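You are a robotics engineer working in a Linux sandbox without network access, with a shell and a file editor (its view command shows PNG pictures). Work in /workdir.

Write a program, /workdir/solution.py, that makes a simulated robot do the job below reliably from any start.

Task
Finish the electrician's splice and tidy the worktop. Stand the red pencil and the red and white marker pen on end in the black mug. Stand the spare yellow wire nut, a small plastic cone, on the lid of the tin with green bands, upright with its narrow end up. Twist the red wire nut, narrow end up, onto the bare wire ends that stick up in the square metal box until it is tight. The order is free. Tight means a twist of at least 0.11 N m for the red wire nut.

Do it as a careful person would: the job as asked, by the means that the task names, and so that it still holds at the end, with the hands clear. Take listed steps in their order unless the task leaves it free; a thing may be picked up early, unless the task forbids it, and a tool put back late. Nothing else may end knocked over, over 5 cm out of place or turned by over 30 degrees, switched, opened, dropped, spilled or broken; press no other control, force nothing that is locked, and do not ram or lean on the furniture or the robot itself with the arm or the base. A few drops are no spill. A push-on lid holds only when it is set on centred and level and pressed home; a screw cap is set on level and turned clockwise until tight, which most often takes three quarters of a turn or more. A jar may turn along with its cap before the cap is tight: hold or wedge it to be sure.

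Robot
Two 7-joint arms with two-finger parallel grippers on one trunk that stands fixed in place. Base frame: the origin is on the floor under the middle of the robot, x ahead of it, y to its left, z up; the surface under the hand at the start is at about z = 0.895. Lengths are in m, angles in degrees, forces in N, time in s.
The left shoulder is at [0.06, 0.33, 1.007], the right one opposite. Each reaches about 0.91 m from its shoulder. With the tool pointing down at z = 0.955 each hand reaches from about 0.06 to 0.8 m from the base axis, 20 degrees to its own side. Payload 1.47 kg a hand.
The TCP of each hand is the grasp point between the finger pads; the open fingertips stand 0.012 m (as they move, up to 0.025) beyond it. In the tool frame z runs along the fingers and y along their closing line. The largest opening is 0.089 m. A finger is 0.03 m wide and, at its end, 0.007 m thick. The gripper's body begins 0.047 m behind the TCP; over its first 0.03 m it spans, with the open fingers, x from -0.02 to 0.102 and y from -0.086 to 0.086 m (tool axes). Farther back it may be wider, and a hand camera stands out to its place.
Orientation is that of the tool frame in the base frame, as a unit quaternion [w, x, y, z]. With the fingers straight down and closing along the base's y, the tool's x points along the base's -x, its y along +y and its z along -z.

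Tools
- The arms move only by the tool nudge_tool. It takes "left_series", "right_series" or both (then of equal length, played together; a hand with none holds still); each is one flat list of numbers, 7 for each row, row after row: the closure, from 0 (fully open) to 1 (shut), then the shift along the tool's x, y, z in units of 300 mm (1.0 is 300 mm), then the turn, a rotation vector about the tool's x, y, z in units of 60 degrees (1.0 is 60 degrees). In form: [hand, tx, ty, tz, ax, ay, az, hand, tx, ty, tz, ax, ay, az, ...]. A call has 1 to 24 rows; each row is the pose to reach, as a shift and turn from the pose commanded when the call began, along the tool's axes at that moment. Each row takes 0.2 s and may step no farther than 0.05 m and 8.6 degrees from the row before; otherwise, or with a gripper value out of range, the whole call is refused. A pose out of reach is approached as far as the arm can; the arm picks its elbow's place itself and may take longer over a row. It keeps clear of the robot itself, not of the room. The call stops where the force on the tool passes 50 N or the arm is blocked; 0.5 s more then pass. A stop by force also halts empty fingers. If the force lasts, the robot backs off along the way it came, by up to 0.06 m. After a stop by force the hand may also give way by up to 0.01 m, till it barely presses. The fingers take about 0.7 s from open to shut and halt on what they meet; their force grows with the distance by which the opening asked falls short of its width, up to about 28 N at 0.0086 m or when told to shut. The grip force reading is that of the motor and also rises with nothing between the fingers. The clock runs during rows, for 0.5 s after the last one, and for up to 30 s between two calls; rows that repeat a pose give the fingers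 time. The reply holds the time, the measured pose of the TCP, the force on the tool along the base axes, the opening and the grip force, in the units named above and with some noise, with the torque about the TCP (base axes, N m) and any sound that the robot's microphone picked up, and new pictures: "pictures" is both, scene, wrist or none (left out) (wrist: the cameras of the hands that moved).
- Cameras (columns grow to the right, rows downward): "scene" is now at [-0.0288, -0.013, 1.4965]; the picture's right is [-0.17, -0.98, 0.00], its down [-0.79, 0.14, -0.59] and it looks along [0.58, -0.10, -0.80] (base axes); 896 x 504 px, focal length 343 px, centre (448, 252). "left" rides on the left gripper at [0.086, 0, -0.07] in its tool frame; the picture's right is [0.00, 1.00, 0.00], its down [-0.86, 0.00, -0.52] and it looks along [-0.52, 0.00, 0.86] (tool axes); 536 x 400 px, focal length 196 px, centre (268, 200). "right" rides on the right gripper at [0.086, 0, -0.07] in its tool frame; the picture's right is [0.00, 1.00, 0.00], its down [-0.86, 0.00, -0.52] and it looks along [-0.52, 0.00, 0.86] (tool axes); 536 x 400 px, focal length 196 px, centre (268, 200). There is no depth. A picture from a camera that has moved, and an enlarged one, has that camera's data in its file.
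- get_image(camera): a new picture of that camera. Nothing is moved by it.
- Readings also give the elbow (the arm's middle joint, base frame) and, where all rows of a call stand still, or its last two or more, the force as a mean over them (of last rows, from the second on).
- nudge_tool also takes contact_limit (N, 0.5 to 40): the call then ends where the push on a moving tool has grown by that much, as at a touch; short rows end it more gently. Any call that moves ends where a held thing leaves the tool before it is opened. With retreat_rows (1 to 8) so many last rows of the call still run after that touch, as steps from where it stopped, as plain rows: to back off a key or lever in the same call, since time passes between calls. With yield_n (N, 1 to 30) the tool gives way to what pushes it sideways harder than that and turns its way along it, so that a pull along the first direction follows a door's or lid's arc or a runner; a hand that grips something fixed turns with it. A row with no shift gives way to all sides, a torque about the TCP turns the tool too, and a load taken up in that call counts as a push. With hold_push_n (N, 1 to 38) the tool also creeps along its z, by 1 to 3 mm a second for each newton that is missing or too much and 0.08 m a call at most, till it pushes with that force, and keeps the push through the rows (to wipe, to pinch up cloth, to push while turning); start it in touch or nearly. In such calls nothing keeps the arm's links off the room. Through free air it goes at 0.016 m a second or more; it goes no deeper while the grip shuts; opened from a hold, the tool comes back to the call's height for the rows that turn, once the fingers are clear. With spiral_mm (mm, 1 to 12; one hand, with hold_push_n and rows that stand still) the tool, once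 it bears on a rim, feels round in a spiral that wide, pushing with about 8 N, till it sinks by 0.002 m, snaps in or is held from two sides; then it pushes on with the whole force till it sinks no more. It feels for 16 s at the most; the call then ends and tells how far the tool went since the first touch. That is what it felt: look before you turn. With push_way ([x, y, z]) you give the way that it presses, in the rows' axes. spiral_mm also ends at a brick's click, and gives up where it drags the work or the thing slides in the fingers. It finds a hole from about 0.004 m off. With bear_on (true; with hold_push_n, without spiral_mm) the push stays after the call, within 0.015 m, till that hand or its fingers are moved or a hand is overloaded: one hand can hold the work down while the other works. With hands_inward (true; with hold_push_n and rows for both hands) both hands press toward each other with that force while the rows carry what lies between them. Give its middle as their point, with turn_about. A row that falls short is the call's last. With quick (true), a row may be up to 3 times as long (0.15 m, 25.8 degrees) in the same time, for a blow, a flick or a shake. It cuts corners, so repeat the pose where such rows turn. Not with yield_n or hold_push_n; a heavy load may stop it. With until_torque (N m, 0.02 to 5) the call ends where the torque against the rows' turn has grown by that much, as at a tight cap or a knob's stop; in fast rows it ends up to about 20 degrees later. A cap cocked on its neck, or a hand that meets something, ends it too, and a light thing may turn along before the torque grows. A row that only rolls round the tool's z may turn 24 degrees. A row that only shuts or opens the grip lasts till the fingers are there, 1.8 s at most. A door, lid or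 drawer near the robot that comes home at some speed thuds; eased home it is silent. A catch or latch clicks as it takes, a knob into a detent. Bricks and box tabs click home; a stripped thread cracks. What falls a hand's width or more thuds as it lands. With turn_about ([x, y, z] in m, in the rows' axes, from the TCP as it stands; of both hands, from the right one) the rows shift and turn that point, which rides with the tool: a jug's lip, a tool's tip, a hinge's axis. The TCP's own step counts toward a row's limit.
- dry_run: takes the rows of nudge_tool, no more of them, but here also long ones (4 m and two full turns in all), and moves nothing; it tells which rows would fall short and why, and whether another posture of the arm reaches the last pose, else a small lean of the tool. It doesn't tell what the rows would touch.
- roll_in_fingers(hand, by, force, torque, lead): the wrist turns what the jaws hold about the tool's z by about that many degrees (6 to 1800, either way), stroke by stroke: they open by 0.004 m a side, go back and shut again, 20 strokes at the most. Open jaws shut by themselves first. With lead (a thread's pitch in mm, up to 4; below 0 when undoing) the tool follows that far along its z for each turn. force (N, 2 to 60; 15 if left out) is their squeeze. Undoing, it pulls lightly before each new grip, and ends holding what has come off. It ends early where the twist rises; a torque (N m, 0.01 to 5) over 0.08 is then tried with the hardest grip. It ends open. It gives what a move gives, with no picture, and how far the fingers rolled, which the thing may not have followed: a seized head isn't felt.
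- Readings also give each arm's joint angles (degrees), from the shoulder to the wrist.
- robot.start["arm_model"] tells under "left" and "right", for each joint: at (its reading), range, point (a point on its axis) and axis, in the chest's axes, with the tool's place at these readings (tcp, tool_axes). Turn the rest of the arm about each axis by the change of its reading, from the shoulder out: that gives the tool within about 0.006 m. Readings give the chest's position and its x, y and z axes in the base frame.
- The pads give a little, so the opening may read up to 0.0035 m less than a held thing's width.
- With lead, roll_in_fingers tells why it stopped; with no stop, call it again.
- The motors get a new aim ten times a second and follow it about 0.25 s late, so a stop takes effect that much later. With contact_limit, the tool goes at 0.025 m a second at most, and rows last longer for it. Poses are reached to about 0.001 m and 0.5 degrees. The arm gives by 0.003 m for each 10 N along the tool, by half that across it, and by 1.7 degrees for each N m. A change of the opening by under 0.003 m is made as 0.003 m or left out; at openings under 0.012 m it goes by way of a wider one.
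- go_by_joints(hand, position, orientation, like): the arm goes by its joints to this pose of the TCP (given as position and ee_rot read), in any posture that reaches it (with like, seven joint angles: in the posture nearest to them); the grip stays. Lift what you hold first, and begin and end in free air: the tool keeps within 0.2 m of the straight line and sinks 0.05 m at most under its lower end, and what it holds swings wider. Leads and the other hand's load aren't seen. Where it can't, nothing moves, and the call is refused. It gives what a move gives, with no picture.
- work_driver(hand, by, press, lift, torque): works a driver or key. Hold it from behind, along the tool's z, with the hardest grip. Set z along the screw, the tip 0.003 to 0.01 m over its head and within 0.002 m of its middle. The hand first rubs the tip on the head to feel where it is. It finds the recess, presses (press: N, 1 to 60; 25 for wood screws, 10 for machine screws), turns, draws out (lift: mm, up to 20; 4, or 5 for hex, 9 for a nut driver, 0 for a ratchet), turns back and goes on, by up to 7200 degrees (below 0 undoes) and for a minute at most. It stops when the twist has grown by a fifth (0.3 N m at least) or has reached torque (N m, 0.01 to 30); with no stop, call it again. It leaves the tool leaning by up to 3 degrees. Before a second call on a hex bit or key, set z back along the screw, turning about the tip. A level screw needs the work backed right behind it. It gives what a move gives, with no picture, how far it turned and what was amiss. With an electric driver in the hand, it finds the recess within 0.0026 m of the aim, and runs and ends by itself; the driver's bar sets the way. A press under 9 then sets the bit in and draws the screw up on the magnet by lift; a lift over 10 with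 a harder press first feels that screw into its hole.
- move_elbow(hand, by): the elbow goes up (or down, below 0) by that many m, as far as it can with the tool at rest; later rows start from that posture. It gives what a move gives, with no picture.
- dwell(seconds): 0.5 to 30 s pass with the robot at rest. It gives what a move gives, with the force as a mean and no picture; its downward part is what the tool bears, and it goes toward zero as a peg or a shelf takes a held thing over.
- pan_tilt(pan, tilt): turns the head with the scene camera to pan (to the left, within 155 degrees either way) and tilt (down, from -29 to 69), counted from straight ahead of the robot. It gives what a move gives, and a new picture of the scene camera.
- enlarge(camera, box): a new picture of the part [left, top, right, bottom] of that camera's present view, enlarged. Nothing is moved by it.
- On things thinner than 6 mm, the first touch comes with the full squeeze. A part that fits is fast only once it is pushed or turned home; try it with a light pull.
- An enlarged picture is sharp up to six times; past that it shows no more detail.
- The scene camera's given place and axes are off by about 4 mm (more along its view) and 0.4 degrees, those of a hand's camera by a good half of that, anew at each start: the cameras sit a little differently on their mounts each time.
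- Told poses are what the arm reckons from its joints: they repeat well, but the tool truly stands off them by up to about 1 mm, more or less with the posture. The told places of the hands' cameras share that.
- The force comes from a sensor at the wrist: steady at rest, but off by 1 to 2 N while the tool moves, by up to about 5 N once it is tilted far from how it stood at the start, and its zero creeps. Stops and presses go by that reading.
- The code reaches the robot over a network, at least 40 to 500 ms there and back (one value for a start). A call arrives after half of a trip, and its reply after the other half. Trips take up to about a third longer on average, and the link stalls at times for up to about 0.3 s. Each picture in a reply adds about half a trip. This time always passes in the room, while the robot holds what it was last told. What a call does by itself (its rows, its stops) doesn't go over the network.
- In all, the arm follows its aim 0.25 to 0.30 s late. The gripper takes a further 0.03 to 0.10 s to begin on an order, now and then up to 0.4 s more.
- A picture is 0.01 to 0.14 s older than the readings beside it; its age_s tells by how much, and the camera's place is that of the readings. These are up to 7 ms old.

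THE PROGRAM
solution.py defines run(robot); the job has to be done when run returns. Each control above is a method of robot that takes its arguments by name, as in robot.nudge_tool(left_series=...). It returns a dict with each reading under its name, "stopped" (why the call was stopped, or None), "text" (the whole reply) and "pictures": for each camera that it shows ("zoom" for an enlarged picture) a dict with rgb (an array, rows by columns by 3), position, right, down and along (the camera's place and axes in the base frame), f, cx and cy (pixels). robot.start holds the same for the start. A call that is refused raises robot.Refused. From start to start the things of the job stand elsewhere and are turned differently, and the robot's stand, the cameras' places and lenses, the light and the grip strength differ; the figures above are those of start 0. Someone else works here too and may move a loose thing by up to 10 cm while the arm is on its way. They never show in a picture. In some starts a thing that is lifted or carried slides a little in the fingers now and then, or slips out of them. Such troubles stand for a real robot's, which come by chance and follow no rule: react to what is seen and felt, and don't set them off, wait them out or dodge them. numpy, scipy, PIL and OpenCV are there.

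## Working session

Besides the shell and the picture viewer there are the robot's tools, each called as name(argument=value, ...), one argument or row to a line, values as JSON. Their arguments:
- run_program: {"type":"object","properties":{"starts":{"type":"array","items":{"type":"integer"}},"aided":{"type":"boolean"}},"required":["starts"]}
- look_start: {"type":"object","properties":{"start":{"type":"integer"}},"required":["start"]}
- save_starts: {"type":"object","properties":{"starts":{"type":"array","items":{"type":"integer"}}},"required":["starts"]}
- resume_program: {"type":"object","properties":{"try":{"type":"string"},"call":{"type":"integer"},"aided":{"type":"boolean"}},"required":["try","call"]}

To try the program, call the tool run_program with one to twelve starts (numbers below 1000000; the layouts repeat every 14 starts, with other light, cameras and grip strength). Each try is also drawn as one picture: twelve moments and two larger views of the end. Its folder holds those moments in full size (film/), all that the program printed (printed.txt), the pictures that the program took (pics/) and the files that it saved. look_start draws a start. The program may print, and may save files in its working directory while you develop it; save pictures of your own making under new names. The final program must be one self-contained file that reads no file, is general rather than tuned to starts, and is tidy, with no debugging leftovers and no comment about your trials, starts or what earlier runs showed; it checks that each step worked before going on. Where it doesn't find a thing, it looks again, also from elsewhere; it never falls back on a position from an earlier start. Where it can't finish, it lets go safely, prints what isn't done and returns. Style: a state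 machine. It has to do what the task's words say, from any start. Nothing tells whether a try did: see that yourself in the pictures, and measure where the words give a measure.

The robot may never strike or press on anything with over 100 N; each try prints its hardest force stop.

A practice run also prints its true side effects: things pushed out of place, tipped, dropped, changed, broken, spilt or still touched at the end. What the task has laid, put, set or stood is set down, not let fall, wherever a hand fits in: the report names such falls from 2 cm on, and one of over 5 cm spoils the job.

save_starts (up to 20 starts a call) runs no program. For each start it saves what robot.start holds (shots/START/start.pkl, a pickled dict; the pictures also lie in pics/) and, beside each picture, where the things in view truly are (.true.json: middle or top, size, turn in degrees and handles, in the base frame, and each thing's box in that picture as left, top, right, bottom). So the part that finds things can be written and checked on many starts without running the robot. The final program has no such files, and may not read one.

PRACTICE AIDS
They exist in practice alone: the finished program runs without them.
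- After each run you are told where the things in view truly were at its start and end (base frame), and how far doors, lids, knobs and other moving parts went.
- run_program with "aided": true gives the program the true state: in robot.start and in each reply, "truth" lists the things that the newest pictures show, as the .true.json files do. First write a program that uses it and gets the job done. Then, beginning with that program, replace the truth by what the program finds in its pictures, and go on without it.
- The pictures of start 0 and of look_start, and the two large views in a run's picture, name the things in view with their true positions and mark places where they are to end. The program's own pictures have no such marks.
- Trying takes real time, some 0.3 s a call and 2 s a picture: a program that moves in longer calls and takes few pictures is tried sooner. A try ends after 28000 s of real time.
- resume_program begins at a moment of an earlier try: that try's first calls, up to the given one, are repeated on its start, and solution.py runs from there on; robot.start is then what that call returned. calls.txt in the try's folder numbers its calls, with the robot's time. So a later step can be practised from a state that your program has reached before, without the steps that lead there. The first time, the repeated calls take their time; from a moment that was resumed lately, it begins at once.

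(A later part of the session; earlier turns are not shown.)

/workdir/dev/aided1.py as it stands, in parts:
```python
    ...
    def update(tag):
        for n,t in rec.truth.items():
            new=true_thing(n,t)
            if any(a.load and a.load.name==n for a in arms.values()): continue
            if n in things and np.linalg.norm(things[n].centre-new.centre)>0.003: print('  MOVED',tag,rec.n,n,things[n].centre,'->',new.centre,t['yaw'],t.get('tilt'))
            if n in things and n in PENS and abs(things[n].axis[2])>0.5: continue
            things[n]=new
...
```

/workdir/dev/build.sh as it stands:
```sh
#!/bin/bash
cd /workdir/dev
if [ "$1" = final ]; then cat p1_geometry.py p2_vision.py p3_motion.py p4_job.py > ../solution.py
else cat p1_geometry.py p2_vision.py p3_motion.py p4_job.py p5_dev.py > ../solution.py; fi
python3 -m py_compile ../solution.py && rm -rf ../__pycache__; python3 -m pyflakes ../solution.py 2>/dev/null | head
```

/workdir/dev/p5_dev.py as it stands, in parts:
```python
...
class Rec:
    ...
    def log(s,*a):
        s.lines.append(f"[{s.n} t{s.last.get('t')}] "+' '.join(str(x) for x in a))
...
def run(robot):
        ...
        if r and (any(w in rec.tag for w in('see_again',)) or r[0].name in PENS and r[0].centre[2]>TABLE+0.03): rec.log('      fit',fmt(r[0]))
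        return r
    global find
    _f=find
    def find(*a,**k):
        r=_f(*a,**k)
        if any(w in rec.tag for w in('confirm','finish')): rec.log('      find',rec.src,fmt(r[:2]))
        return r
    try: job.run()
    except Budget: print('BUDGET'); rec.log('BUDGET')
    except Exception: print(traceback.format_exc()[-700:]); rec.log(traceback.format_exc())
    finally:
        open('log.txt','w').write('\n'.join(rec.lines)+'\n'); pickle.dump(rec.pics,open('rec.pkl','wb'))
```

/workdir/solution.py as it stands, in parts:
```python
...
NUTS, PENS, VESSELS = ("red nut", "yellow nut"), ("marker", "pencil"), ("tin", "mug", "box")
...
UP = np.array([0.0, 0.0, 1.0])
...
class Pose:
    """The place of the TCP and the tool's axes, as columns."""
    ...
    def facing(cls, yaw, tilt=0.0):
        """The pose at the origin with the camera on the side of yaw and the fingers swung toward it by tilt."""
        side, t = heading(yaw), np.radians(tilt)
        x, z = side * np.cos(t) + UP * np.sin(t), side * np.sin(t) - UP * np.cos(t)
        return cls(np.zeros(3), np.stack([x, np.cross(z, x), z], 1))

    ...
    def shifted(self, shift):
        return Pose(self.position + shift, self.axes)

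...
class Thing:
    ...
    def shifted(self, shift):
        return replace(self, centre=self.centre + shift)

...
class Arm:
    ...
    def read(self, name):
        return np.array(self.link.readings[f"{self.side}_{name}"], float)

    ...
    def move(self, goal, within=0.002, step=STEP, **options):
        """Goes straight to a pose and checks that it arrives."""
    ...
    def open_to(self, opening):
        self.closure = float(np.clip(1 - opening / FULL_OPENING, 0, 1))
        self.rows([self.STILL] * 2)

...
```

```bash
cd /workdir/dev; cat p2_vision.py; cat sm.py lg.sh t_n.py
```

```text
# ------------------------------------------------------------------- vision

RING = heading(np.arange(0, 360, 15.0))
NUT_RINGS = [(-NUT_HEIGHT / 2, NUT_BASE), (-0.008, NUT_BASE), (NUT_HEIGHT / 2, NUT_TOP)]
PAINT = {  # for each part of a thing: its shade, if it has one, and its rings as place along the thing and radius
    "red nut": [("red", NUT_RINGS)],
    "yellow nut": [("yellow", NUT_RINGS)],
    "wire": [("copper", [(-WIRE_BARE / 2, WIRE_RADIUS), (WIRE_BARE / 2, WIRE_RADIUS)])],
    "marker": [("red", [(-0.0675, 0.008), (-0.06, 0.008)]), ("pale", [(-0.06, 0.0083), (0.019, 0.0083)]),
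               ("red", [(0.021, 0.009), (0.0675, 0.009)])],
    "pencil": [("red", [(-0.0675, 0.0036), (0.0675, 0.0036)])],
    "tin": [(shade, [(low, TIN_RADIUS), (high, TIN_RADIUS)]) for shade, low, high in (
        ("green", 0.012, 0.0215), ("label", 0.0215, 0.0835), ("green", 0.0835, 0.106), (None, 0.106, TIN_HEIGHT))],
    "mug": [("dark", [(0.002, 0.037), (MUG_HEIGHT - 0.002, MUG_RADIUS)]), ("pale", [(MUG_HEIGHT - 0.001, MUG_RADIUS)]),
            ("plain", [(0.07, MUG_BORE)]), ("dark", [(0.03, 0.032)])],
}
HANDLE = [(0.04, 0.082), (0.062, 0.08), (0.072, 0.055), (0.06, 0.028), (0.04, 0.02)]  # out from the mug's axis, and up
SURROUND = {  # the shade that must not go on beyond the outline, and how far out that is checked
    "red nut": ("red", 0.004), "yellow nut": ("yellow", 0.004), "wire": ("copper", 0.0015),
    "marker": ("red", 0.005), "pencil": ("red", 0.004),
    "tin": ("green", 0.01), "mug": ("dim", 0.01), "box": ("dim", 0.01),
}
POSSIBLE, LIKELY, SURE, CERTAIN = 0.3, 0.45, 0.55, 0.72  # scores of a fit


def ramp(values, zero, one):
    return np.clip((values - zero) / (one - zero), 0, 1)


def shades_of(rgb):
    """For each shade, how much each pixel has it, judged against the colour of the bench's wood."""
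    r, g, b = np.log(cv2.GaussianBlur(rgb.astype(np.float32), (0, 0), 0.8) + 6).transpose(2, 0, 1)
    colour = np.stack([r - g, g - b, (r + g + b) / 3], -1)
    sample = colour[::3, ::3].reshape(-1, 3)
    wood = sample[((sample > [0.05, 0.15, 3.9]) & (sample < [0.5, 0.55, 9.0])).all(1)]
    wood = np.median(wood, 0) if len(wood) > 0.1 * len(sample) else np.array([0.21, 0.29, 4.8])
    redder, yellower, lighter = (colour - wood.astype(np.float32)).transpose(2, 0, 1)
    grey = ramp(redder + yellower, -0.12, -0.3) * ramp(redder, -0.55, -0.4)
    dark = ramp(lighter, -0.6, -1.0) * ramp(abs(redder + 0.1) + abs(yellower + 0.1), 0.7, 0.45)
    shades = {
        "red": ramp(redder, 0.25, 0.5) * ramp(yellower, 0.6, 0.3),
        "yellow": ramp(yellower, 0.33, 0.55) * ramp(redder, 0.6, 0.4),
        "green": ramp(redder, -0.35, -0.6) * ramp(yellower, -0.2, -0.05),
        "copper": ramp(r - g, 0.25, 0.42) * ramp(r - b, 0.4, 0.65) * ramp(g - b, 0.0, 0.1),
        "pale": grey * ramp(lighter, -0.9, -0.5),
        "dark": dark,
        "plain": np.maximum(grey, dark),
    }
    shades["dim"] = shades["plain"] * (1 - 0.65 * ramp(lighter, -0.25, 0.1))
    shades["label"] = np.maximum(shades["pale"], 0.6 * (1 - shades["green"]))
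    shades["marked"] = np.maximum.reduce([shades[s] for s in ("red", "yellow", "green", "plain")])
    return shades


def painted_parts(thing):
    """The convex parts of a thing: a shade and corner points for each."""
    axis = UP if thing.name in VESSELS else thing.axis
    out = thing.axis if thing.name in VESSELS else unit(np.cross(axis, UP if abs(axis[2]) < 0.9 else [1.0, 0, 0]))
    frame = np.array([out, np.cross(axis, out), axis])
    if thing.name == "box":
        square = np.vstack([corner * 0.9 + RING * 0.1 for corner in grid([-1, 1], [-1, 1], [0])]) * BOX_HALF
        foot, waist, rim = (square + UP * BOX_HEIGHT * share for share in (0.0, 0.5, 1.0))
        parts = [(None, np.vstack([foot, waist])), ("pale", np.vstack([waist, rim])), ("dim", rim * [0.94, 0.94, 1])]
    else:
        parts = [(shade, np.vstack([RING * radius + UP * place for place, radius in rings]))
                 for shade, rings in PAINT[thing.name]]
    if thing.name == "mug":
        bends = [np.array([x, 0, z]) + grid(*[[-0.004, 0.004]] * 3) for x, z in HANDLE]
        parts = [("dark", np.vstack(pair)) for pair in zip(bends, bends[1:])] + parts
    return [(shade, thing.centre + points @ frame) for shade, points in parts]


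def outline(thing):
    return np.vstack([points for _, points in painted_parts(thing)])


def widened(points):
    """Corner points of a convex shape with a few millimetres to spare all round."""
    return (points[::2, None] + grid(*[[-0.003, 0.003]] * 3)).reshape(-1, 3)


def body_of(vessel):
    """Corner points of a vessel without its handle."""
    return np.vstack([points for _, points in painted_parts(vessel)[-4:]])


class Picture:
    """A picture with the pinhole camera that took it, and a mask of the pixels that are not blocked."""

    def __init__(self, rgb, position, axes, focal, centre):
        self.rgb, self.position, self.axes, self.focal, self.centre = rgb, position, axes, focal, centre
        self.size = np.array(rgb.shape[1::-1])
        self.maps, self.masks = {}, [np.ones(rgb.shape[:2], np.float32)]

    @classmethod
    def of(cls, data, offset=0.0):
        return cls(np.asarray(data["rgb"]), np.array(data["position"], float) + offset,
                   unit(np.array([data["right"], data["down"], data["along"]], float)),
                   float(data["f"]), np.array([data["cx"], data["cy"]], float))

    def project(self, points):
        local = (np.asarray(points) - self.position) @ self.axes.T
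        return self.centre + self.focal * local[..., :2] / np.maximum(local[..., 2:], 1e-3)

    def hit(self, pixels, z):
        """Where the rays of pixels meet a level plane."""
        rays = (np.asarray(pixels, float) - self.centre) / self.focal @ self.axes[:2] + self.axes[2]
        return self.position + rays * ((z - self.position[2]) / np.minimum(rays[..., 2:], -1e-6))

    def scale(self, point):
        """Pixels for each metre at a point."""
        return self.focal / max(float((point - self.position) @ self.axes[2]), 1e-3)

    def shows(self, points):
        pixels = self.project(points)
        return ((pixels >= 0) & (pixels < self.size)).all(-1)

    def behind(self, screens, windows=()):
        """The same picture without what lies behind some convex screens, save for their windows."""
        mask = np.ones_like(self.masks[0])
        for value, shapes in enumerate((screens, windows)):
            for points in shapes:
                if ((points - self.position) @ self.axes[2]).min() > 0.01:
                    cv2.fillConvexPoly(mask, cv2.convexHull(self.project(points).astype(np.int32)), value)
        return self.masked(mask)

    def masked(self, mask):
        picture = copy.copy(self)
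        picture.masks = [mask * self.masks[0]]
        return picture

    def shade(self, name, halvings=0):
        """The map of a shade, at the picture's size halved so many times."""
        if not self.maps:
            self.maps.update({shade: [values] for shade, values in shades_of(self.rgb).items()})
        return halved(self.maps[name], halvings)

    def shade_at(self, name, points):
        """The shade at which points of the room are seen; zero where they are not."""
        x, y = np.moveaxis(np.clip(self.project(points), 0, self.size - 1).astype(int), -1, 0)
        return self.shade(name)[y, x] * self.masks[0][y, x] * self.shows(points)

    def match(self, thing, grain):
        """From 0 to 1: how well the picture shows every shade of the thing, seen with pixels of about grain."""
        scale = self.scale(thing.centre)
        halvings = int(np.clip(np.log2(grain * scale), 0, 5))
        mask, parts = halved(self.masks, halvings), painted_parts(thing)
        if thing.name not in VESSELS:
            parts.sort(key=lambda part: -np.linalg.norm(part[1].mean(0) - self.position))
        polygons = [self.project(points) / 2 ** halvings - 0.5 for _, points in parts]
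        beyond, width = SURROUND[thing.name]
        width, corners = max(2, round(width * scale / 2 ** halvings)), np.vstack(polygons)
        low, high = np.floor(corners.min(0) - width).astype(int), np.ceil(corners.max(0) + width + 1).astype(int)
        first, last = np.maximum(low, 0), np.minimum(high, mask.shape[::-1])
        if (last <= first).any() or (high - low).max() > 1500:
            return 0.0
        shades, labels = list(dict.fromkeys(shade for shade, _ in parts)), np.zeros((high - low)[::-1], np.uint8)
        for (shade, _), polygon in zip(parts, polygons):
            hull = cv2.convexHull(np.round((polygon - low) * 16).astype(np.int32))
            cv2.fillConvexPoly(labels, hull, shades.index(shade) + 1, shift=4)
        rim = (cv2.dilate(labels, np.ones((2 * width + 1,) * 2, np.uint8)) > 0) & (labels == 0)
        (x0, y0), (x1, y1), (u0, v0), (u1, v1) = first, last, first - low, last - low

        def measure(shade, region):
            """The region's area in view, and the share of it that has the shade."""
            region = region[v0:v1, u0:u1]
            weights = mask[y0:y1, x0:x1][region]
            area = float(weights.sum())
            return area, float(self.shade(shade, halvings)[y0:y1, x0:x1][region] @ weights) / (area + 0.5)

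        areas, shares = np.array([measure(shade, labels == label) for label, shade in enumerate(shades, 1) if shade]).T
        weights = np.sqrt(areas) + 0.1 * np.sqrt(areas.sum()) + 1e-9
        inside = np.exp(np.average(np.log(0.02 + 0.98 * shares), weights=weights))
        in_view = measure(beyond, labels > 0)[0] / max(np.count_nonzero(labels), 1)
        return float(inside * np.interp(in_view, [0, 0.25, 0.6], [0, 0.8, 1]) * (1 - measure(beyond, rim)[1]))


def halved(pyramid, halvings):
    while len(pyramid) <= halvings:
        pyramid.append(cv2.resize(pyramid[-1], None, fx=0.5, fy=0.5, interpolation=cv2.INTER_AREA))
    return pyramid[halvings]


def fit(picture, thing, freedoms, possible, step, finest):
    """Moves a thing to the possible place where it best matches a picture; each freedom shifts its two ends."""
    while True:
        grain = min(step, thing.radius / 2)
        thing, improved = replace(thing, score=picture.match(thing, grain)), True
        while improved:
            improved = False
            for freedom, sign in itertools.product(freedoms(thing), (1, -1)):
                moved = thing.with_ends(*(thing.ends + sign * step * np.array(freedom)))
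                moved.score = picture.match(moved, grain) if possible(moved) else 0.0
                if moved.score > thing.score + 1e-5:
                    thing, improved = moved, True
        if step <= finest:
            return thing
        step /= 2


def sliding(thing):
    """The freedoms of a thing that rests on something level."""
    along = heading(bearing(thing.axis))
    across = np.cross(UP, along)
    turning = [] if thing.upright or thing.name == "tin" else [(across, -across)]
    return [(along, along), (across, across), (along + across,) * 2, (along - across,) * 2, *turning]


def best_fits(picture, guesses, freedoms=sliding, possible=lambda thing: True, count=3):
    """Fits the most promising of the guesses that lie apart; the best fit comes first."""
    if not guesses:
        return []
    radius, chosen = guesses[0].radius, []
    for guess in sorted(guesses, key=lambda g: -picture.match(g, min(radius / 2, 0.005))):
        gaps = [guess.centre - other.centre if guess.name in VESSELS else guess.ends - other.ends for other in chosen]
        if all(abs(gap).max() > guess.length / 2 for gap in gaps):
            chosen.append(guess)
            if len(chosen) == count:
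                break
    step, finest = min(guesses[0].length / 8, 0.008), min(radius / 30 if guesses[0].upright else radius / 8, 0.001)
    return sorted((fit(picture, g, freedoms, possible, step, finest) for g in chosen), key=lambda t: -t.score)


def blobs(picture, shade, z, least, most):
    """Patches of a shade as points on a level plane, if their area in square metres is within bounds."""
    patches = (picture.shade(shade) * picture.masks[0] > 0.5).astype(np.uint8)
    count, labels, stats, middles = cv2.connectedComponentsWithStats(patches)
    for label in range(1, count):
        x, y, w, h, area = stats[label]
        if least < area / picture.scale(picture.hit(middles[label], z)) ** 2 < most and area > 3:
            rows, columns = np.nonzero(labels[y:y + h, x:x + w] == label)
            yield picture.hit(np.stack([columns + x + 0.5, rows + y + 0.5], 1), z)


def front_edge(picture):
    """How far ahead of the robot the bench's top begins."""
    xs = np.arange(WORKTOP[0, 0], 0.55, 0.005)
    marked = picture.shade_at("marked", grid(xs, np.linspace(-0.3, 0.3, 61), [TABLE])).reshape(len(xs), -1)
    return float(xs[np.argmax(np.cumsum(marked.mean(1) - 0.6))])


def guesses_for(picture, name, area, floor):
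    """Rough placings of a thing on a level floor, wherever in an area the picture has its colour."""
    if name in VESSELS:
        spots = grid(np.arange(*WORKTOP[:, 0], 0.015), np.arange(*WORKTOP[:, 1], 0.015), [floor])
        radius, top = SIZES[name][1], Thing(name, np.zeros(3)).top
        spots = spots[area.holds(spots, radius / 2)]
        if name == "tin":
            promise = picture.shade_at("green", spots[:, None] + RING * radius + top * 0.8).mean(1)
        else:
            inner = np.vstack([RING[::3] * radius * 0.6 + top * share for share in (0.2, 0.5, 0.8)])
            promise = (picture.shade_at("plain", spots[:, None] + inner).mean(1)
                       - 0.6 * picture.shade_at("plain", spots[:, None] + RING * radius * 1.7 + top * 0.4).mean(1))
        spots = spots[[i for i in np.argsort(-promise)[:400] if promise[i] > 0.1]]
        yaws = (0.0, 30.0, 60.0) if name == "box" else (0.0,)
        return [Thing(name, spot, heading(yaw)) for spot in spots for yaw in yaws]
    guesses = []
    if name in NUTS:
        for points in blobs(picture, SURROUND[name][0], floor + 0.01, 4e-5, 9e-4):
            middle = points.mean(0)
            guesses.append(Thing(name, at_height(middle, floor + NUT_HEIGHT / 2)))
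            guesses += [Thing(name, at_height(middle, floor + 0.0062), unit(heading(yaw) - 0.13 * UP))
                        for yaw in np.arange(0, 360, 30.0)]
    else:
        for points in blobs(picture, "red", floor + SIZES[name][1], 1e-4, 2.5e-3):
            middle = points.mean(0)
            line = np.linalg.eigh(np.cov(points.T))[1][:, 2]
            guesses += [Thing(name, middle + axis * (((points - middle) @ axis).max() - 0.0675), axis)
                        for axis in (line, -line)]
    return [g for g in guesses if area.holds(g.centre)]


def hidden(eye, points, things):
    """The share of the points that the things hide from an eye."""
    points = np.atleast_2d(points)
    rays = points + unit(eye - points) * np.arange(0.0, 0.2, 0.004)[:, None, None]
    return float(np.mean(np.any([(t.distance(rays) < 0).any(0) for t in things] + [[False] * len(points)], 0)))


def find(picture, name, area, others=(), floor=TABLE):
    """Fits of a thing that stands or lies on a level floor and is no part of the others, best first."""
    vessels = [t for t in others if t.name in VESSELS and t.name != name]
    solids = vessels + [t for t in others if t.name in PENS and name in NUTS]
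    picture = picture.behind([body_of(t) for t in vessels])
    if name == "mug":
        picture = picture.masked(1 - picture.shade("red"))

    def free(thing):
        if name in VESSELS:
            return all(apart(t.centre, thing.centre) > 0.9 * (t.radius + thing.radius) for t in vessels)
        return all(t.distance(np.linspace(*thing.ends, 9)).min() > -0.002 for t in solids)

    found = best_fits(picture, guesses_for(picture, name, area, floor), count=6 if area.within > 0.05 else 3)
    found = [t for t in found if t.score > POSSIBLE and area.holds(t.centre) and free(t)]
    if name == "mug":
        found = [best_fits(picture, [replace(m, axis=way) for way in RING], count=1)[0] for m in found]
    for thing in found:
        if name == "box":
            tips = (points.mean(0) for shade in ("copper", "red")
                    for points in blobs(picture, shade, thing.top[2], 0, 8e-4))
            thing.score *= 1.0 if any(apart(tip, thing.top) < 0.016 for tip in tips) else 0.6
        if name in NUTS and floor == TABLE:
            around = thing.centre + np.vstack([RING * 0.019, RING * 0.024])
            thing.score *= 1 - 0.25 * picture.shade_at("marked", around).mean()
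        if name in NUTS and not thing.upright:
            thing.score *= 0.87
    return sorted(found, key=lambda t: -t.score)


def find_upright(picture, name, foot, within):
    """The best fit of a wire end or nut that stands at the height of a point and near it, or None."""
    z, area = foot[2] + SIZES[name][0] / 2, 2 * SIZES[name][0] * SIZES[name][1]
    guesses = [Thing(name, points.mean(0)) for points in blobs(picture, SURROUND[name][0], z, area / 8, area * 4)]
    found = best_fits(picture, [g for g in guesses if apart(g.centre, foot) < within])
    return found[0] if found and found[0].score > POSSIBLE else None


def find_in_mug(picture, name, mug):
    """The best fit of a pen that stands in the mug, or None. The marker's red is never taken for the pencil."""
    marker = find_in_mug(picture, "marker", mug) if name == "pencil" else None
    if marker:
        plug, barrel, cap = (widened(points) for _, points in painted_parts(marker))
        not_barrel = np.maximum(picture.behind([barrel]).masks[0], picture.shade("red"))
        picture = picture.behind([plug, cap]).masked(not_barrel)
    length, radius = SIZES[name]
    floor, room = mug.centre + UP * (MUG_FLOOR + radius / 2), MUG_BORE - radius
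    guesses = []
    for low, high in itertools.product([*RING[::2] * room, np.zeros(3)], [*RING * room, np.zeros(3)]):
        axis = unit(mug.top + high - floor - low)
        guesses += [Thing(name, floor + low + axis * length / 2, axis * sign) for sign in (1, -1)]

    def leaning(pen):
        return [freedom for way in RING[:12:6] for freedom in ((way, 0 * way), (0 * way, way), (way, way))]

    def fits_bore(pen):
        shaft = pen.centre + np.outer([floor[2], mug.top[2]] - pen.centre[2], pen.axis / pen.axis[2])
        return apart(shaft, mug.centre).max() < room + 0.007

    picture = picture.behind([body_of(mug)], [mug.top + RING * MUG_BORE])
    best = best_fits(picture, guesses, leaning, fits_bore, count=2)[0]
    return best if best.score > LIKELY else None


def mug_holds(mug, pen):
    return pen.upright and apart(pen.centre, mug.centre) < MUG_RADIUS


class Cameras:
    """Takes whole, enlarged and pieced pictures with the head and hand cameras."""

    HEAD_PAN, HEAD_TILT = 0.0, 46.0
    MOST_ZOOM, TILE_ZOOM = 6, 3

    def __init__(self, link, arms):
        self.link, self.arms = link, arms
        self.views = {name: Picture.of(data) for name, data in link.readings["pictures"].items()}
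        self.mounts = {side: (self.views[side].axes @ arm.pose.axes, arm.pose.to_tool(self.views[side].position))
                       for side, arm in arms.items()}
        self.head_errors = {}  # for things seen both ways, from the head's place for it to a hand's
        self.hand_errors = {side: np.zeros(3) for side in arms}  # how far a camera misplaces things, in tool axes

    @property
    def head_offset(self):
        """The shift that brings what the head camera tells into line with what the hands' cameras tell."""
        return np.median(list(self.head_errors.values()), 0) if self.head_errors else np.zeros(3)

    def view(self, camera):
        """The camera as it stands now, with old pixels."""
        old = self.views[camera]
        if camera not in self.arms:
            return old
        pose, (axes, position) = self.arms[camera].pose, self.mounts[camera]
        return Picture(old.rgb, pose.to_base(position), axes @ pose.axes.T, old.focal, old.centre)

    def picture(self, camera, data):
        if camera in self.arms:
            return Picture.of(data, -self.arms[camera].pose.axes @ self.hand_errors[camera])
        return Picture.of(data, self.head_offset)

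    def past_hand(self, camera, picture):
        """A picture without the part that the hand itself and its load fill."""
        if camera not in self.arms:
            return picture
        arm = self.arms[camera]
        screens = [*hand_screens(round(arm.width, 3)), *([widened(outline(arm.load.held))] if arm.load else [])]
        return picture.behind([arm.pose.to_base(points) for points in screens])

    def aim_head(self):
        reply = self.link.call("pan_tilt", pan=self.HEAD_PAN, tilt=self.HEAD_TILT)
        self.views["scene"] = Picture.of(reply["pictures"]["scene"])

    def whole(self, camera):
        return self.picture(camera, self.link.call("get_image", camera=camera)["pictures"][camera])

    def enlarged(self, camera, corner, size):
        box = [int(v) for v in (*corner, *(corner + size))]
        return self.picture(camera, self.link.call("enlarge", camera=camera, box=box)["pictures"]["zoom"])

    def close_up(self, camera, points, margin):
        """An enlarged picture that shows the points and a margin around them."""
        view, points = self.view(camera), np.atleast_2d(points)
        pixels, border = view.project(points), margin * view.scale(points.mean(0))
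        low, high = pixels.min(0) - border, pixels.max(0) + border
        share = max(((high - low) / view.size).max(), 1 / self.MOST_ZOOM)
        if share > 0.85:
            return self.whole(camera)
        size = np.round(view.size * share)
        return self.enlarged(camera, np.round(np.clip((low + high - size) / 2, 0, view.size - size)), size)

    def pieced(self, camera, points):
        """One sharp picture of the part of the view that holds the points, pieced from enlarged ones."""
        view, zoom = self.view(camera), self.TILE_ZOOM
        pixels, size = view.project(points), view.size // zoom
        low = np.clip(pixels.min(0), 0, view.size - size).astype(int)
        high = np.clip(pixels.max(0), low + size, view.size).astype(int)
        canvas = np.zeros((*((high - low) * zoom)[::-1], 3), np.uint8)
        counts = np.ceil((high - low) / size).astype(int)
        for corner in grid(*(np.linspace(a, b, n) for a, b, n in zip(low, high - size, counts))).astype(int):
            tile = self.enlarged(camera, corner, size)
            (x, y), (w, h) = (corner - low) * zoom, size * zoom
            canvas[y:y + h, x:x + w] = cv2.resize(tile.rgb, (int(w), int(h)), interpolation=cv2.INTER_AREA)
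        return Picture(canvas, tile.position, tile.axes, view.focal * zoom, (view.centre - low) * zoom)
import sys,re,glob,numpy as np
for d in sorted(glob.glob(f'/workdir/runs/{sys.argv[1]}_start*'),key=lambda d:int(d.split('start')[1])):
    L=open(d+'/log.txt').read().split('\n'); ev=[]; prev=None
    for l in L:
        n=l.split(' ')[0][1:]
        if 'TROUBLE' in l: ev.append(n+':'+re.sub(r'the (left|right) \w+ was stopped: stopped[^:]*: ','',l.split('TROUBLE ')[1])[:42])
        if 'REFUSED' in l or 'SOUND' in l or 'BUDGET' in l or 'Traceback' in l: ev.append(n+':'+l.split(']',1)[1].strip()[:110])
        if 'STATE set_down' in l or 'STATE regrip' in l: ev.append(n+':'+l.split('STATE ')[1].split(' q')[0])
        if 'EDGE' in l: ev.append(n+':edge')
        if 'look_down None' in l: ev.append(n+':miss')
        m=re.search(r'TRUTH moved (.*?) \[(.*?)\] -> \[(.*?)\]',l)
        if m:
            a,b=(np.array(x.replace(',',' ').split(),float) for x in m.groups()[1:])
            if not(a[2]>0.96 and m[1] in('marker','pencil')): ev.append(f"{n}:MOVED {m[1]} {np.linalg.norm(a-b)*1000:.0f}")
        if 'STATE grip' in l: prev=None
        m=re.search(r'TRUTH in hand (.*?) \[(.*?)\]',l)
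        if m:
            v=np.array(m[2].split(),float)
            if prev is not None and np.linalg.norm(v-prev)>2.5: ev.append(f"{n}:SLID {m[1]} {(v-prev).round()}")
            prev=v
    print(d.split('/')[-1],L[-2].split(']')[0],'; '.join(ev)[:int(sys.argv[2]) if len(sys.argv)>2 else 600])
#!/bin/bash
# lg.sh run from to [exclude-regex]
awk -v a=$2 -v b=$3 '{n=substr($1,2)+0; if(n>=a&&n<=b) print}' /workdir/runs/$1/log.txt | grep -v "${4:-push <\|sight_load\|see_again\|changed by as much\|  things}" | sed 's/ t[0-9.]*\]/]/; s/  */ /g; s/the commanded pose.*//' | cut -c1-${W:-170}
from common import *
# t_n.py run:n,n,n ...   shows pictures by call number
items=[]
for a in sys.argv[1:]:
    r,ns=a.split(':'); R=load(r); ns=[int(n) for n in ns.split(',')]
    for e in R:
        if e['n'] in ns:
            P=picture(e); im=(P.rgb*(0.6+0.4*P.masks[0][...,None])).astype(np.uint8)
            items.append((im,f"{r[4:]} {e['n']} {e['src']} {e['tag'][:30]}"))
show(items,'/workdir/v/v.png',cols=4,w=400)
```

```bash
cd /workdir/dev; cp p5_dev.py old/p5_clean.py; python3 - <<'E'
s=open('p5_dev.py').read()
hook='''    import random; rnd=random.Random(int(abs(robot.start['left_position'][0]*1e4))); dropped=set() #EXP
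    job.setbacks.update(marker=20,pencil=20) #EXP
    def carry(_f=job.carry): #EXP
        if job.piece in NUTS and job.piece not in dropped and job.arm.load: #EXP
            dropped.add(job.piece); a=job.arm; p=a.pose #EXP
            try: a.move(Pose.facing(p.yaw+rnd.uniform(-30,30),rnd.uniform(15,30)).shifted(p.position+UP*rnd.uniform(0.03,0.09)),0.01) #EXP
            except Trouble: pass #EXP
            a.open_to(0.04); a.open_to(0.0); rec.log('DROPPED',job.piece) #EXP
        return _f() #EXP
    job.carry=carry #EXP
'''
s=s.replace("    try: job.run()\n",hook+"    try: job.run()\n")
open('p5_dev.py','w').write(s)
E
./build.sh; tail -20 ../solution.py | head -16
```

```text
    _f=find
    def find(*a,**k):
        r=_f(*a,**k)
        if any(w in rec.tag for w in('confirm','finish')): rec.log('      find',rec.src,fmt(r[:2]))
        return r
    import random; rnd=random.Random(int(abs(robot.start['left_position'][0]*1e4))); dropped=set() #EXP
    job.setbacks.update(marker=20,pencil=20) #EXP
    def carry(_f=job.carry): #EXP
        if job.piece in NUTS and job.piece not in dropped and job.arm.load: #EXP
            dropped.add(job.piece); a=job.arm; p=a.pose #EXP
            try: a.move(Pose.facing(p.yaw+rnd.uniform(-30,30),rnd.uniform(15,30)).shifted(p.position+UP*rnd.uniform(0.03,0.09)),0.01) #EXP
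            except Trouble: pass #EXP
            a.open_to(0.04); a.open_to(0.0); rec.log('DROPPED',job.piece) #EXP
        return _f() #EXP
    job.carry=carry #EXP
    try: job.run()
```

run_program(
  starts=[56,57,58,59,60,61,62,63],
  aided=true,
)

```text
start 56: the program ran to its end; ended at 851 s after 701 calls; force stops 2, the hardest at 349 N; side effects: nut yellow tipped; nut yellow on the floor; picture: runs/019_start56/film.png
truly, at the start (base frame, m): pencil middle [0.384, -0.253, 0.899], turned -108.0 degrees; mug2 top [0.496, 0.421, 0.902], turned 103.0 degrees; marker pen middle [0.456, 0.223, 0.904], turned 70.0 degrees; yellow wire nut middle [0.51, -0.395, 0.908], turned -92.0 degrees; enamel tin middle [0.63, -0.475, 0.955], turned -28.0 degrees; junction box middle [0.593, 0.02, 0.925], turned -161.0 degrees; red wire nut middle [0.47, 0.05, 0.908], turned 180.0 degrees; long driver bit middle [0.635, -0.15, 0.898], turned -92.0 degrees; spare mug middle [0.492, 0.438, 0.942], turned 103.0 degrees; brass knob middle [0.65, -0.33, 0.91], turned 180.0 degrees
truly, at the end (base frame, m): pencil middle [0.384, -0.253, 0.899], turned -108.0 degrees; mug2 top [0.496, 0.421, 0.902], turned 103.0 degrees; marker pen middle [0.456, 0.223, 0.904], turned 70.0 degrees; enamel tin middle [0.631, -0.478, 0.955], turned -29.0 degrees; junction box middle [0.594, 0.02, 0.925], turned -159.0 degrees; spare mug middle [0.492, 0.438, 0.942], turned 103.0 degrees
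truly, parts that move: flat battery release tab slides from 0 (shut) to 2 (open) mm: -0 at the start, -0 to -0 on the way, -0 at the end; peninsula end upper drawer slides from 0 (shut) to 434 (open) mm: 0 at the start, 0 to 0 on the way, 0 at the end; peninsula middle first door turns from 0 (shut) to 100 (open) degrees: 0 at the start, 0 to 0 on the way, 0 at the end; driver battery release tab slides from 0 (shut) to 2 (open) mm: -0 at the start, -0 to -0 on the way, -0 at the end; impact driver direction slider slides from 0 (shut) to 8 (open) mm: 0 at the start, 0 to 0 on the way, 0 at the end; impact driver trigger slides from 0 (shut) to 8 (open) mm: -0 at the start, -0 to -0 on the way, -0 at the end; third hinge screw slides from 0 (shut) to 13 (open) mm: 13 at the start, 13 to 13 on the way, 13 at the end; drill battery release tab slides from 0 (shut) to 2 (open) mm: -0 at the start, -0 to -0 on the way, -0 at the end
red nut: it is no longer in the fingers
yellow nut: it is no longer in the fingers
yellow nut: the fingers did not shut on it
yellow nut: the right hand was stopped: stopped in row 2 (right hand): the force on the tool passed its limit at 66 N (the readings are from after the stop); the commanded pose is now the measured one
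yellow nut: the right hand was stopped: stopped in row 9 (right hand): the force on the tool changed by as much as was asked; the commanded pose now lies on the row's line, as far along as the tool got
yellow nut: the right arm was stopped: stopped (right hand): the force on the tool passed its limit at 349 N (the readings are from after the stop); the commanded pose is now the measured one
yellow nut: the right arm was stopped: stopped (right hand): the held thing left the tool; the commanded pose is now the measured one
yellow nut: the right arm was stopped: stopped (right hand): the held thing left the tool; the commanded pose is now the measured one
yellow nut: the left arm was stopped: stopped (left hand): the held thing left the tool; the commanded pose is now the measured one
yellow nut: the yellow nut is nowhere to be seen
Not done: the yellow wire nut does not stand on the tin.
Not done: the marker pen does not stand in the mug.
Not done: the pencil does not stand in the mug.

start 57: the program ran to its end; ended at 717 s after 510 calls; force stops 0; side effects: wire nut tipped; picture: runs/019_start57/film.png
truly, at the start (base frame, m): pencil middle [0.487, -0.233, 0.899], turned -147.0 degrees; mug2 top [0.605, 0.328, 0.902], turned 8.0 degrees; marker pen middle [0.519, 0.354, 0.904], turned 79.0 degrees; yellow wire nut middle [0.603, -0.109, 0.908], turned -98.0 degrees; enamel tin middle [0.566, -0.014, 0.955], turned 96.0 degrees; junction box middle [0.622, 0.168, 0.925], turned 178.0 degrees; red wire nut middle [0.52, 0.1, 0.908], turned 180.0 degrees; spare mug middle [0.623, 0.33, 0.942], turned 8.0 degrees
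truly, at the end (base frame, m): pencil middle [0.487, -0.233, 0.899], turned -147.0 degrees; mug2 top [0.605, 0.328, 0.902], turned 8.0 degrees; marker pen middle [0.519, 0.354, 0.904], turned 79.0 degrees; yellow wire nut middle [0.528, 0.044, 1.028], turned 94.0 degrees; enamel tin middle [0.533, 0.045, 0.955], turned 97.0 degrees; junction box middle [0.622, 0.168, 0.925], turned 178.0 degrees
truly, parts that move: flat battery release tab slides from 0 (shut) to 2 (open) mm: -0 at the start, -0 to -0 on the way, -0 at the end; peninsula end upper drawer slides from 0 (shut) to 434 (open) mm: 0 at the start, 0 to 0 on the way, 0 at the end; first hinge screw slides from 0 (shut) to 13 (open) mm: 0 at the start, 0 to 0 on the way, 0 at the end; charged battery release tab slides from 0 (shut) to 2 (open) mm: -0 at the start, -0 to -0 on the way, -0 at the end; driver battery release tab slides from 0 (shut) to 2 (open) mm: -0 at the start, -0 to -0 on the way, -0 at the end; second hinge screw slides from 0 (shut) to 13 (open) mm: 0 at the start, 0 to 0 on the way, 0 at the end; drill battery release tab slides from 0 (shut) to 2 (open) mm: -0 at the start, -0 to -0 on the way, -0 at the end; impact driver direction slider slides from 0 (shut) to 8 (open) mm: 0 at the start, 0 to 0 on the way, 0 at the end
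red nut: it is no longer in the fingers
red nut: the fingers did not shut on it
red nut: the red nut is nowhere to be seen
red nut: the red nut is nowhere to be seen
yellow nut: it is no longer in the fingers
Not done: the red wire nut is not tight on the wire ends.
Not done: the marker pen does not stand in the mug.
Not done: the pencil does not stand in the mug.

start 58: the program ran to its end; ended at 538 s after 366 calls; force stops 0; side effects: none; picture: runs/019_start58/film.png
truly, at the start (base frame, m): pencil middle [0.594, -0.062, 0.899], turned -138.0 degrees; mug2 top [0.468, 0.412, 0.902], turned 59.0 degrees; marker pen middle [0.601, 0.141, 0.904], turned 101.0 degrees; yellow wire nut middle [0.498, -0.304, 0.908], turned 28.0 degrees; enamel tin middle [0.606, -0.327, 0.955], turned -3.0 degrees; junction box middle [0.622, 0.356, 0.925], turned -88.0 degrees; red wire nut middle [0.52, 0.1, 0.908], turned -180.0 degrees; spare mug middle [0.477, 0.427, 0.942], turned 59.0 degrees
truly, at the end (base frame, m): pencil middle [0.594, -0.062, 0.899], turned -138.0 degrees; mug2 top [0.468, 0.412, 0.902], turned 59.0 degrees; marker pen middle [0.601, 0.141, 0.904], turned 101.0 degrees; yellow wire nut middle [0.603, -0.328, 1.028], turned 170.0 degrees; enamel tin middle [0.606, -0.327, 0.955], turned -3.0 degrees; junction box middle [0.623, 0.358, 0.925], turned -86.0 degrees; spare mug middle [0.477, 0.427, 0.942], turned 59.0 degrees
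truly, parts that move: flat battery release tab slides from 0 (shut) to 2 (open) mm: -0 at the start, -0 to -0 on the way, -0 at the end; peninsula end upper drawer slides from 0 (shut) to 434 (open) mm: 0 at the start, 0 to 0 on the way, 0 at the end; driver battery release tab slides from 0 (shut) to 2 (open) mm: -0 at the start, -0 to -0 on the way, -0 at the end; drill battery release tab slides from 0 (shut) to 2 (open) mm: -0 at the start, -0 to -0 on the way, -0 at the end; peninsula middle first door turns from 0 (shut) to 100 (open) degrees: 0 at the start, 0 to 0 on the way, 0 at the end; impact driver direction slider slides from 0 (shut) to 8 (open) mm: 0 at the start, 0 to 0 on the way, 0 at the end; third hinge screw slides from 0 (shut) to 13 (open) mm: 13 at the start, 13 to 13 on the way, 13 at the end; fourth hinge screw slides from 0 (shut) to 13 (open) mm: 13 at the start, 13 to 13 on the way, 13 at the end
red nut: it is no longer in the fingers
yellow nut: the yellow nut is no longer where it was
yellow nut: it is no longer in the fingers
Not done: the marker pen does not stand in the mug.
Not done: the pencil does not stand in the mug.

start 59: the program ran to its end; ended at 484 s after 356 calls; force stops 0; side effects: none; picture: runs/019_start59/film.png
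truly, at the start (base frame, m): pencil middle [0.58, 0.026, 0.899], turned -33.0 degrees; mug2 top [0.589, 0.312, 0.902], turned -89.0 degrees; marker pen middle [0.553, 0.413, 0.904], turned 153.0 degrees; yellow wire nut middle [0.504, -0.108, 0.908], turned 58.0 degrees; enamel tin middle [0.566, -0.298, 0.955], turned 99.0 degrees; junction box middle [0.65, 0.14, 0.925], turned 180.0 degrees; red wire nut middle [0.52, 0.1, 0.908], turned 180.0 degrees; spare mug middle [0.589, 0.294, 0.942], turned -89.0 degrees
truly, at the end (base frame, m): pencil middle [0.574, 0.014, 0.899], turned -30.0 degrees; mug2 top [0.589, 0.312, 0.902], turned -89.0 degrees; marker pen middle [0.553, 0.413, 0.904], turned 153.0 degrees; yellow wire nut middle [0.563, -0.298, 1.028], turned 36.0 degrees; enamel tin middle [0.566, -0.298, 0.955], turned 99.0 degrees; junction box middle [0.651, 0.139, 0.925], turned -179.0 degrees
truly, parts that move: peninsula end upper drawer slides from 0 (shut) to 434 (open) mm: 0 at the start, 0 to 0 on the way, 0 at the end; flat battery release tab slides from 0 (shut) to 2 (open) mm: -0 at the start, -0 to -0 on the way, -0 at the end; peninsula middle first door turns from 0 (shut) to 100 (open) degrees: 0 at the start, 0 to 0 on the way, 0 at the end; driver battery release tab slides from 0 (shut) to 2 (open) mm: -0 at the start, -0 to -0 on the way, -0 at the end; impact driver direction slider slides from 0 (shut) to 8 (open) mm: 0 at the start, 0 to 0 on the way, 0 at the end; impact driver trigger slides from 0 (shut) to 8 (open) mm: -0 at the start, -0 to -0 on the way, -0 at the end; cordless drill direction slider slides from 0 (shut) to 8 (open) mm: 0 at the start, 0 to 0 on the way, 0 at the end; drill battery release tab slides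 from 0 (shut) to 2 (open) mm: -0 at the start, -0 to -0 on the way, -0 at the end
red nut: it is no longer in the fingers
yellow nut: it is no longer in the fingers
Not done: the marker pen does not stand in the mug.
Not done: the pencil does not stand in the mug.

start 60: the program ran to its end; ended at 629 s after 546 calls; force stops 0; side effects: wire nut tipped; wire nut on the floor; wire nut was dropped, not set down; nut yellow was dropped, not set down; picture: runs/019_start60/film.png
truly, at the start (base frame, m): pencil middle [0.664, -0.017, 0.899], turned 76.0 degrees; marker pen middle [0.662, 0.306, 0.904], turned -89.0 degrees; yellow wire nut middle [0.557, 0.042, 0.908], turned 16.0 degrees; enamel tin middle [0.551, -0.132, 0.955], turned 113.0 degrees; junction box middle [0.517, 0.253, 0.925], turned 90.0 degrees; red wire nut middle [0.57, 0.1, 0.908], turned 180.0 degrees
truly, at the end (base frame, m): pencil middle [0.664, -0.017, 0.899], turned 76.0 degrees; marker pen middle [0.662, 0.306, 0.904], turned -89.0 degrees; yellow wire nut middle [0.552, -0.133, 1.028], turned 158.0 degrees; enamel tin middle [0.551, -0.132, 0.955], turned 113.0 degrees; junction box middle [0.517, 0.253, 0.925], turned 90.0 degrees
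truly, parts that move: peninsula end upper drawer slides from 0 (shut) to 434 (open) mm: 0 at the start, 0 to 0 on the way, 0 at the end; flat battery release tab slides from 0 (shut) to 2 (open) mm: -0 at the start, -0 to -0 on the way, -0 at the end; second hinge screw slides from 0 (shut) to 13 (open) mm: 0 at the start, 0 to 0 on the way, 0 at the end; driver battery release tab slides from 0 (shut) to 2 (open) mm: -0 at the start, -0 to -0 on the way, -0 at the end; drill battery release tab slides from 0 (shut) to 2 (open) mm: -0 at the start, -0 to -0 on the way, -0 at the end; peninsula middle first door turns from 0 (shut) to 100 (open) degrees: 0 at the start, 0 to 0 on the way, 0 at the end; impact driver direction slider slides from 0 (shut) to 8 (open) mm: 0 at the start, 0 to 0 on the way, 0 at the end
red nut: it is no longer in the fingers
red nut: the left arm was stopped: stopped (left hand): the held thing left the tool; the commanded pose is now the measured one
red nut: the red nut is nowhere to be seen
red nut: the red nut is nowhere to be seen
yellow nut: it is no longer in the fingers
yellow nut: it is not seen in its place
yellow nut: the yellow nut is no longer where it was
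Not done: the red wire nut is not tight on the wire ends.
Not done: the marker pen does not stand in the mug.
Not done: the pencil does not stand in the mug.

start 61: the program ran to its end; ended at 593 s after 456 calls; force stops 0; side effects: none; picture: runs/019_start61/film.png
truly, at the start (base frame, m): pencil middle [0.459, 0.044, 0.899], turned -93.0 degrees; mug2 top [0.713, 0.334, 0.902], turned -149.0 degrees; marker pen middle [0.61, 0.477, 0.904], turned 41.0 degrees; yellow wire nut middle [0.594, -0.07, 0.908], turned -179.0 degrees; enamel tin middle [0.619, -0.34, 0.955], turned 60.0 degrees; junction box middle [0.516, 0.253, 0.925], turned 177.0 degrees; red wire nut middle [0.57, 0.15, 0.908], turned 180.0 degrees
truly, at the end (base frame, m): pencil middle [0.459, 0.044, 0.899], turned -93.0 degrees; mug2 top [0.713, 0.334, 0.902], turned -149.0 degrees; marker pen middle [0.61, 0.477, 0.904], turned 41.0 degrees; yellow wire nut middle [0.622, -0.341, 1.028], turned -94.0 degrees; enamel tin middle [0.619, -0.34, 0.955], turned 60.0 degrees; junction box middle [0.518, 0.252, 0.925], turned 177.0 degrees
truly, parts that move: peninsula end upper drawer slides from 0 (shut) to 434 (open) mm: 0 at the start, 0 to 0 on the way, 0 at the end; flat battery release tab slides from 0 (shut) to 2 (open) mm: -0 at the start, -0 to -0 on the way, -0 at the end; drill battery release tab slides from 0 (shut) to 2 (open) mm: -0 at the start, -0 to -0 on the way, -0 at the end; driver battery release tab slides from 0 (shut) to 2 (open) mm: -0 at the start, -0 to -0 on the way, -0 at the end; peninsula fastener upper drawer slides from 0 (shut) to 434 (open) mm: 0 at the start, 0 to 0 on the way, 0 at the end; cordless drill direction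 slider slides from 0 (shut) to 8 (open) mm: 0 at the start, 0 to 0 on the way, 0 at the end; cordless drill trigger slides from 0 (shut) to 8 (open) mm: -0 at the start, -0 to -0 on the way, -0 at the end; impact driver direction slider slides from 0 (shut) to 8 (open) mm: 0 at the start, 0 to 0 on the way, 0 at the end
red nut: it is no longer in the fingers
yellow nut: it is no longer in the fingers
yellow nut: the fingers did not shut on it
Not done: the marker pen does not stand in the mug.
Not done: the pencil does not stand in the mug.

start 62: the program ran to its end; ended at 1064 s after 682 calls; force stops 0; side effects: wire nut tipped; nut yellow tipped; nut yellow was dropped, not set down; yellow wire nut was let fall 8 cm into its place; picture: runs/019_start62/film.png
truly, at the start (base frame, m): pencil middle [0.603, -0.181, 0.899], turned -1.0 degrees; mug2 top [0.459, 0.295, 0.902], turned -16.0 degrees; marker pen middle [0.643, 0.073, 0.904], turned -151.0 degrees; yellow wire nut middle [0.658, -0.287, 0.908], turned 122.0 degrees; enamel tin middle [0.525, -0.305, 0.955], turned 105.0 degrees; junction box middle [0.65, 0.19, 0.925], turned 180.0 degrees; spare mug middle [0.476, 0.29, 0.942], turned -16.0 degrees; red wire nut middle [0.52, 0.15, 0.908], turned 180.0 degrees
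truly, at the end (base frame, m): pencil middle [0.603, -0.181, 0.899], turned -1.0 degrees; marker pen middle [0.577, 0.028, 0.904], turned -151.0 degrees; yellow wire nut middle [0.582, -0.248, 0.903], turned -153.0 degrees; enamel tin middle [0.525, -0.305, 0.955], turned 105.0 degrees; junction box middle [0.65, 0.19, 0.925], turned 180.0 degrees
truly, parts that move: flat battery release tab slides from 0 (shut) to 2 (open) mm: -0 at the start, -0 to -0 on the way, -0 at the end; peninsula end upper drawer slides from 0 (shut) to 434 (open) mm: 0 at the start, 0 to 0 on the way, 0 at the end; driver battery release tab slides from 0 (shut) to 2 (open) mm: -0 at the start, -0 to -0 on the way, -0 at the end; drill battery release tab slides from 0 (shut) to 2 (open) mm: -0 at the start, -0 to -0 on the way, -0 at the end; peninsula middle first door turns from 0 (shut) to 100 (open) degrees: 0 at the start, 0 to 0 on the way, 0 at the end; impact driver direction slider slides from 0 (shut) to 8 (open) mm: 0 at the start, 0 to 0 on the way, 0 at the end; impact driver trigger slides from 0 (shut) to 8 (open) mm: -0 at the start, -0 to -0 on the way, -0 at the end; cordless drill direction slider slides from 0 (shut) to 8 (open) mm: 0 at the start, 0 to 0 on the way, 0 at the end
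red nut: it is no longer in the fingers
red nut: the place is out of the right hand's reach
red nut: the left arm was stopped: stopped (left hand): the held thing left the tool; the commanded pose is now the measured one
red nut: the left arm was stopped: stopped (left hand): the held thing left the tool; the commanded pose is now the measured one
red nut: the red nut is no longer where it was
red nut: the red nut is no longer where it was
red nut: the red nut is no longer where it was
yellow nut: it is no longer in the fingers
yellow nut: no hand can take it where it lies; the others go first
yellow nut: no hand can take it where it lies; the others go first
yellow nut: no hand can take it where it lies; the others go first
yellow nut: no hand can take it where it lies; the others go first
yellow nut: no hand can take it where it lies; the others go first
yellow nut: no hand can take it where it lies; the others go first
yellow nut: no hand can take it where it lies; the others go first
yellow nut: no hand can take it where it lies; the others go first
yellow nut: no hand can take it where it lies; the others go first
yellow nut: no hand can take it where it lies; the others go first
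yellow nut: no hand can take it where it lies; the others go first
Not done: the red wire nut is not tight on the wire ends.
Not done: the yellow wire nut does not stand on the tin.
Not done: the marker pen does not stand in the mug.
Not done: the pencil does not stand in the mug.

start 63: the program ran to its end; ended at 526 s after 404 calls; force stops 0; side effects: none; picture: runs/019_start63/film.png
truly, at the start (base frame, m): pencil middle [0.516, -0.097, 0.899], turned -28.0 degrees; mug2 top [0.658, 0.488, 0.902], turned -100.0 degrees; marker pen middle [0.545, 0.335, 0.904], turned -2.0 degrees; yellow wire nut middle [0.466, -0.386, 0.908], turned -100.0 degrees; enamel tin middle [0.624, -0.236, 0.955], turned 59.0 degrees; junction box middle [0.509, 0.195, 0.925], turned -87.0 degrees; red wire nut middle [0.57, 0.05, 0.908], turned 180.0 degrees
truly, at the end (base frame, m): pencil middle [0.516, -0.097, 0.899], turned -28.0 degrees; mug2 top [0.658, 0.488, 0.902], turned -100.0 degrees; marker pen middle [0.545, 0.335, 0.904], turned -2.0 degrees; yellow wire nut middle [0.628, -0.236, 1.028], turned -9.0 degrees; enamel tin middle [0.624, -0.236, 0.955], turned 59.0 degrees; junction box middle [0.51, 0.194, 0.925], turned -85.0 degrees
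truly, parts that move: flat battery release tab slides from 0 (shut) to 2 (open) mm: -0 at the start, -0 to -0 on the way, -0 at the end; peninsula end upper drawer slides from 0 (shut) to 434 (open) mm: 0 at the start, 0 to 0 on the way, 0 at the end; peninsula middle first door turns from 0 (shut) to 100 (open) degrees: 0 at the start, 0 to 0 on the way, 0 at the end; peninsula middle second door turns from 0 (shut) to 100 (open) degrees: 0 at the start, 0 to 0 on the way, 0 at the end; driver battery release tab slides from 0 (shut) to 2 (open) mm: -0 at the start, -0 to -0 on the way, -0 at the end; impact driver direction slider slides from 0 (shut) to 8 (open) mm: 0 at the start, 0 to 0 on the way, 0 at the end; second hinge screw slides from 0 (shut) to 13 (open) mm: 0 at the start, 0 to 0 on the way, 0 at the end; third hinge screw slides from 0 (shut) to 13 (open) mm: 13 at the start, 13 to 13 on the way, 13 at the end
red nut: it is no longer in the fingers
yellow nut: it is no longer in the fingers
Not done: the marker pen does not stand in the mug.
Not done: the pencil does not stand in the mug.
```

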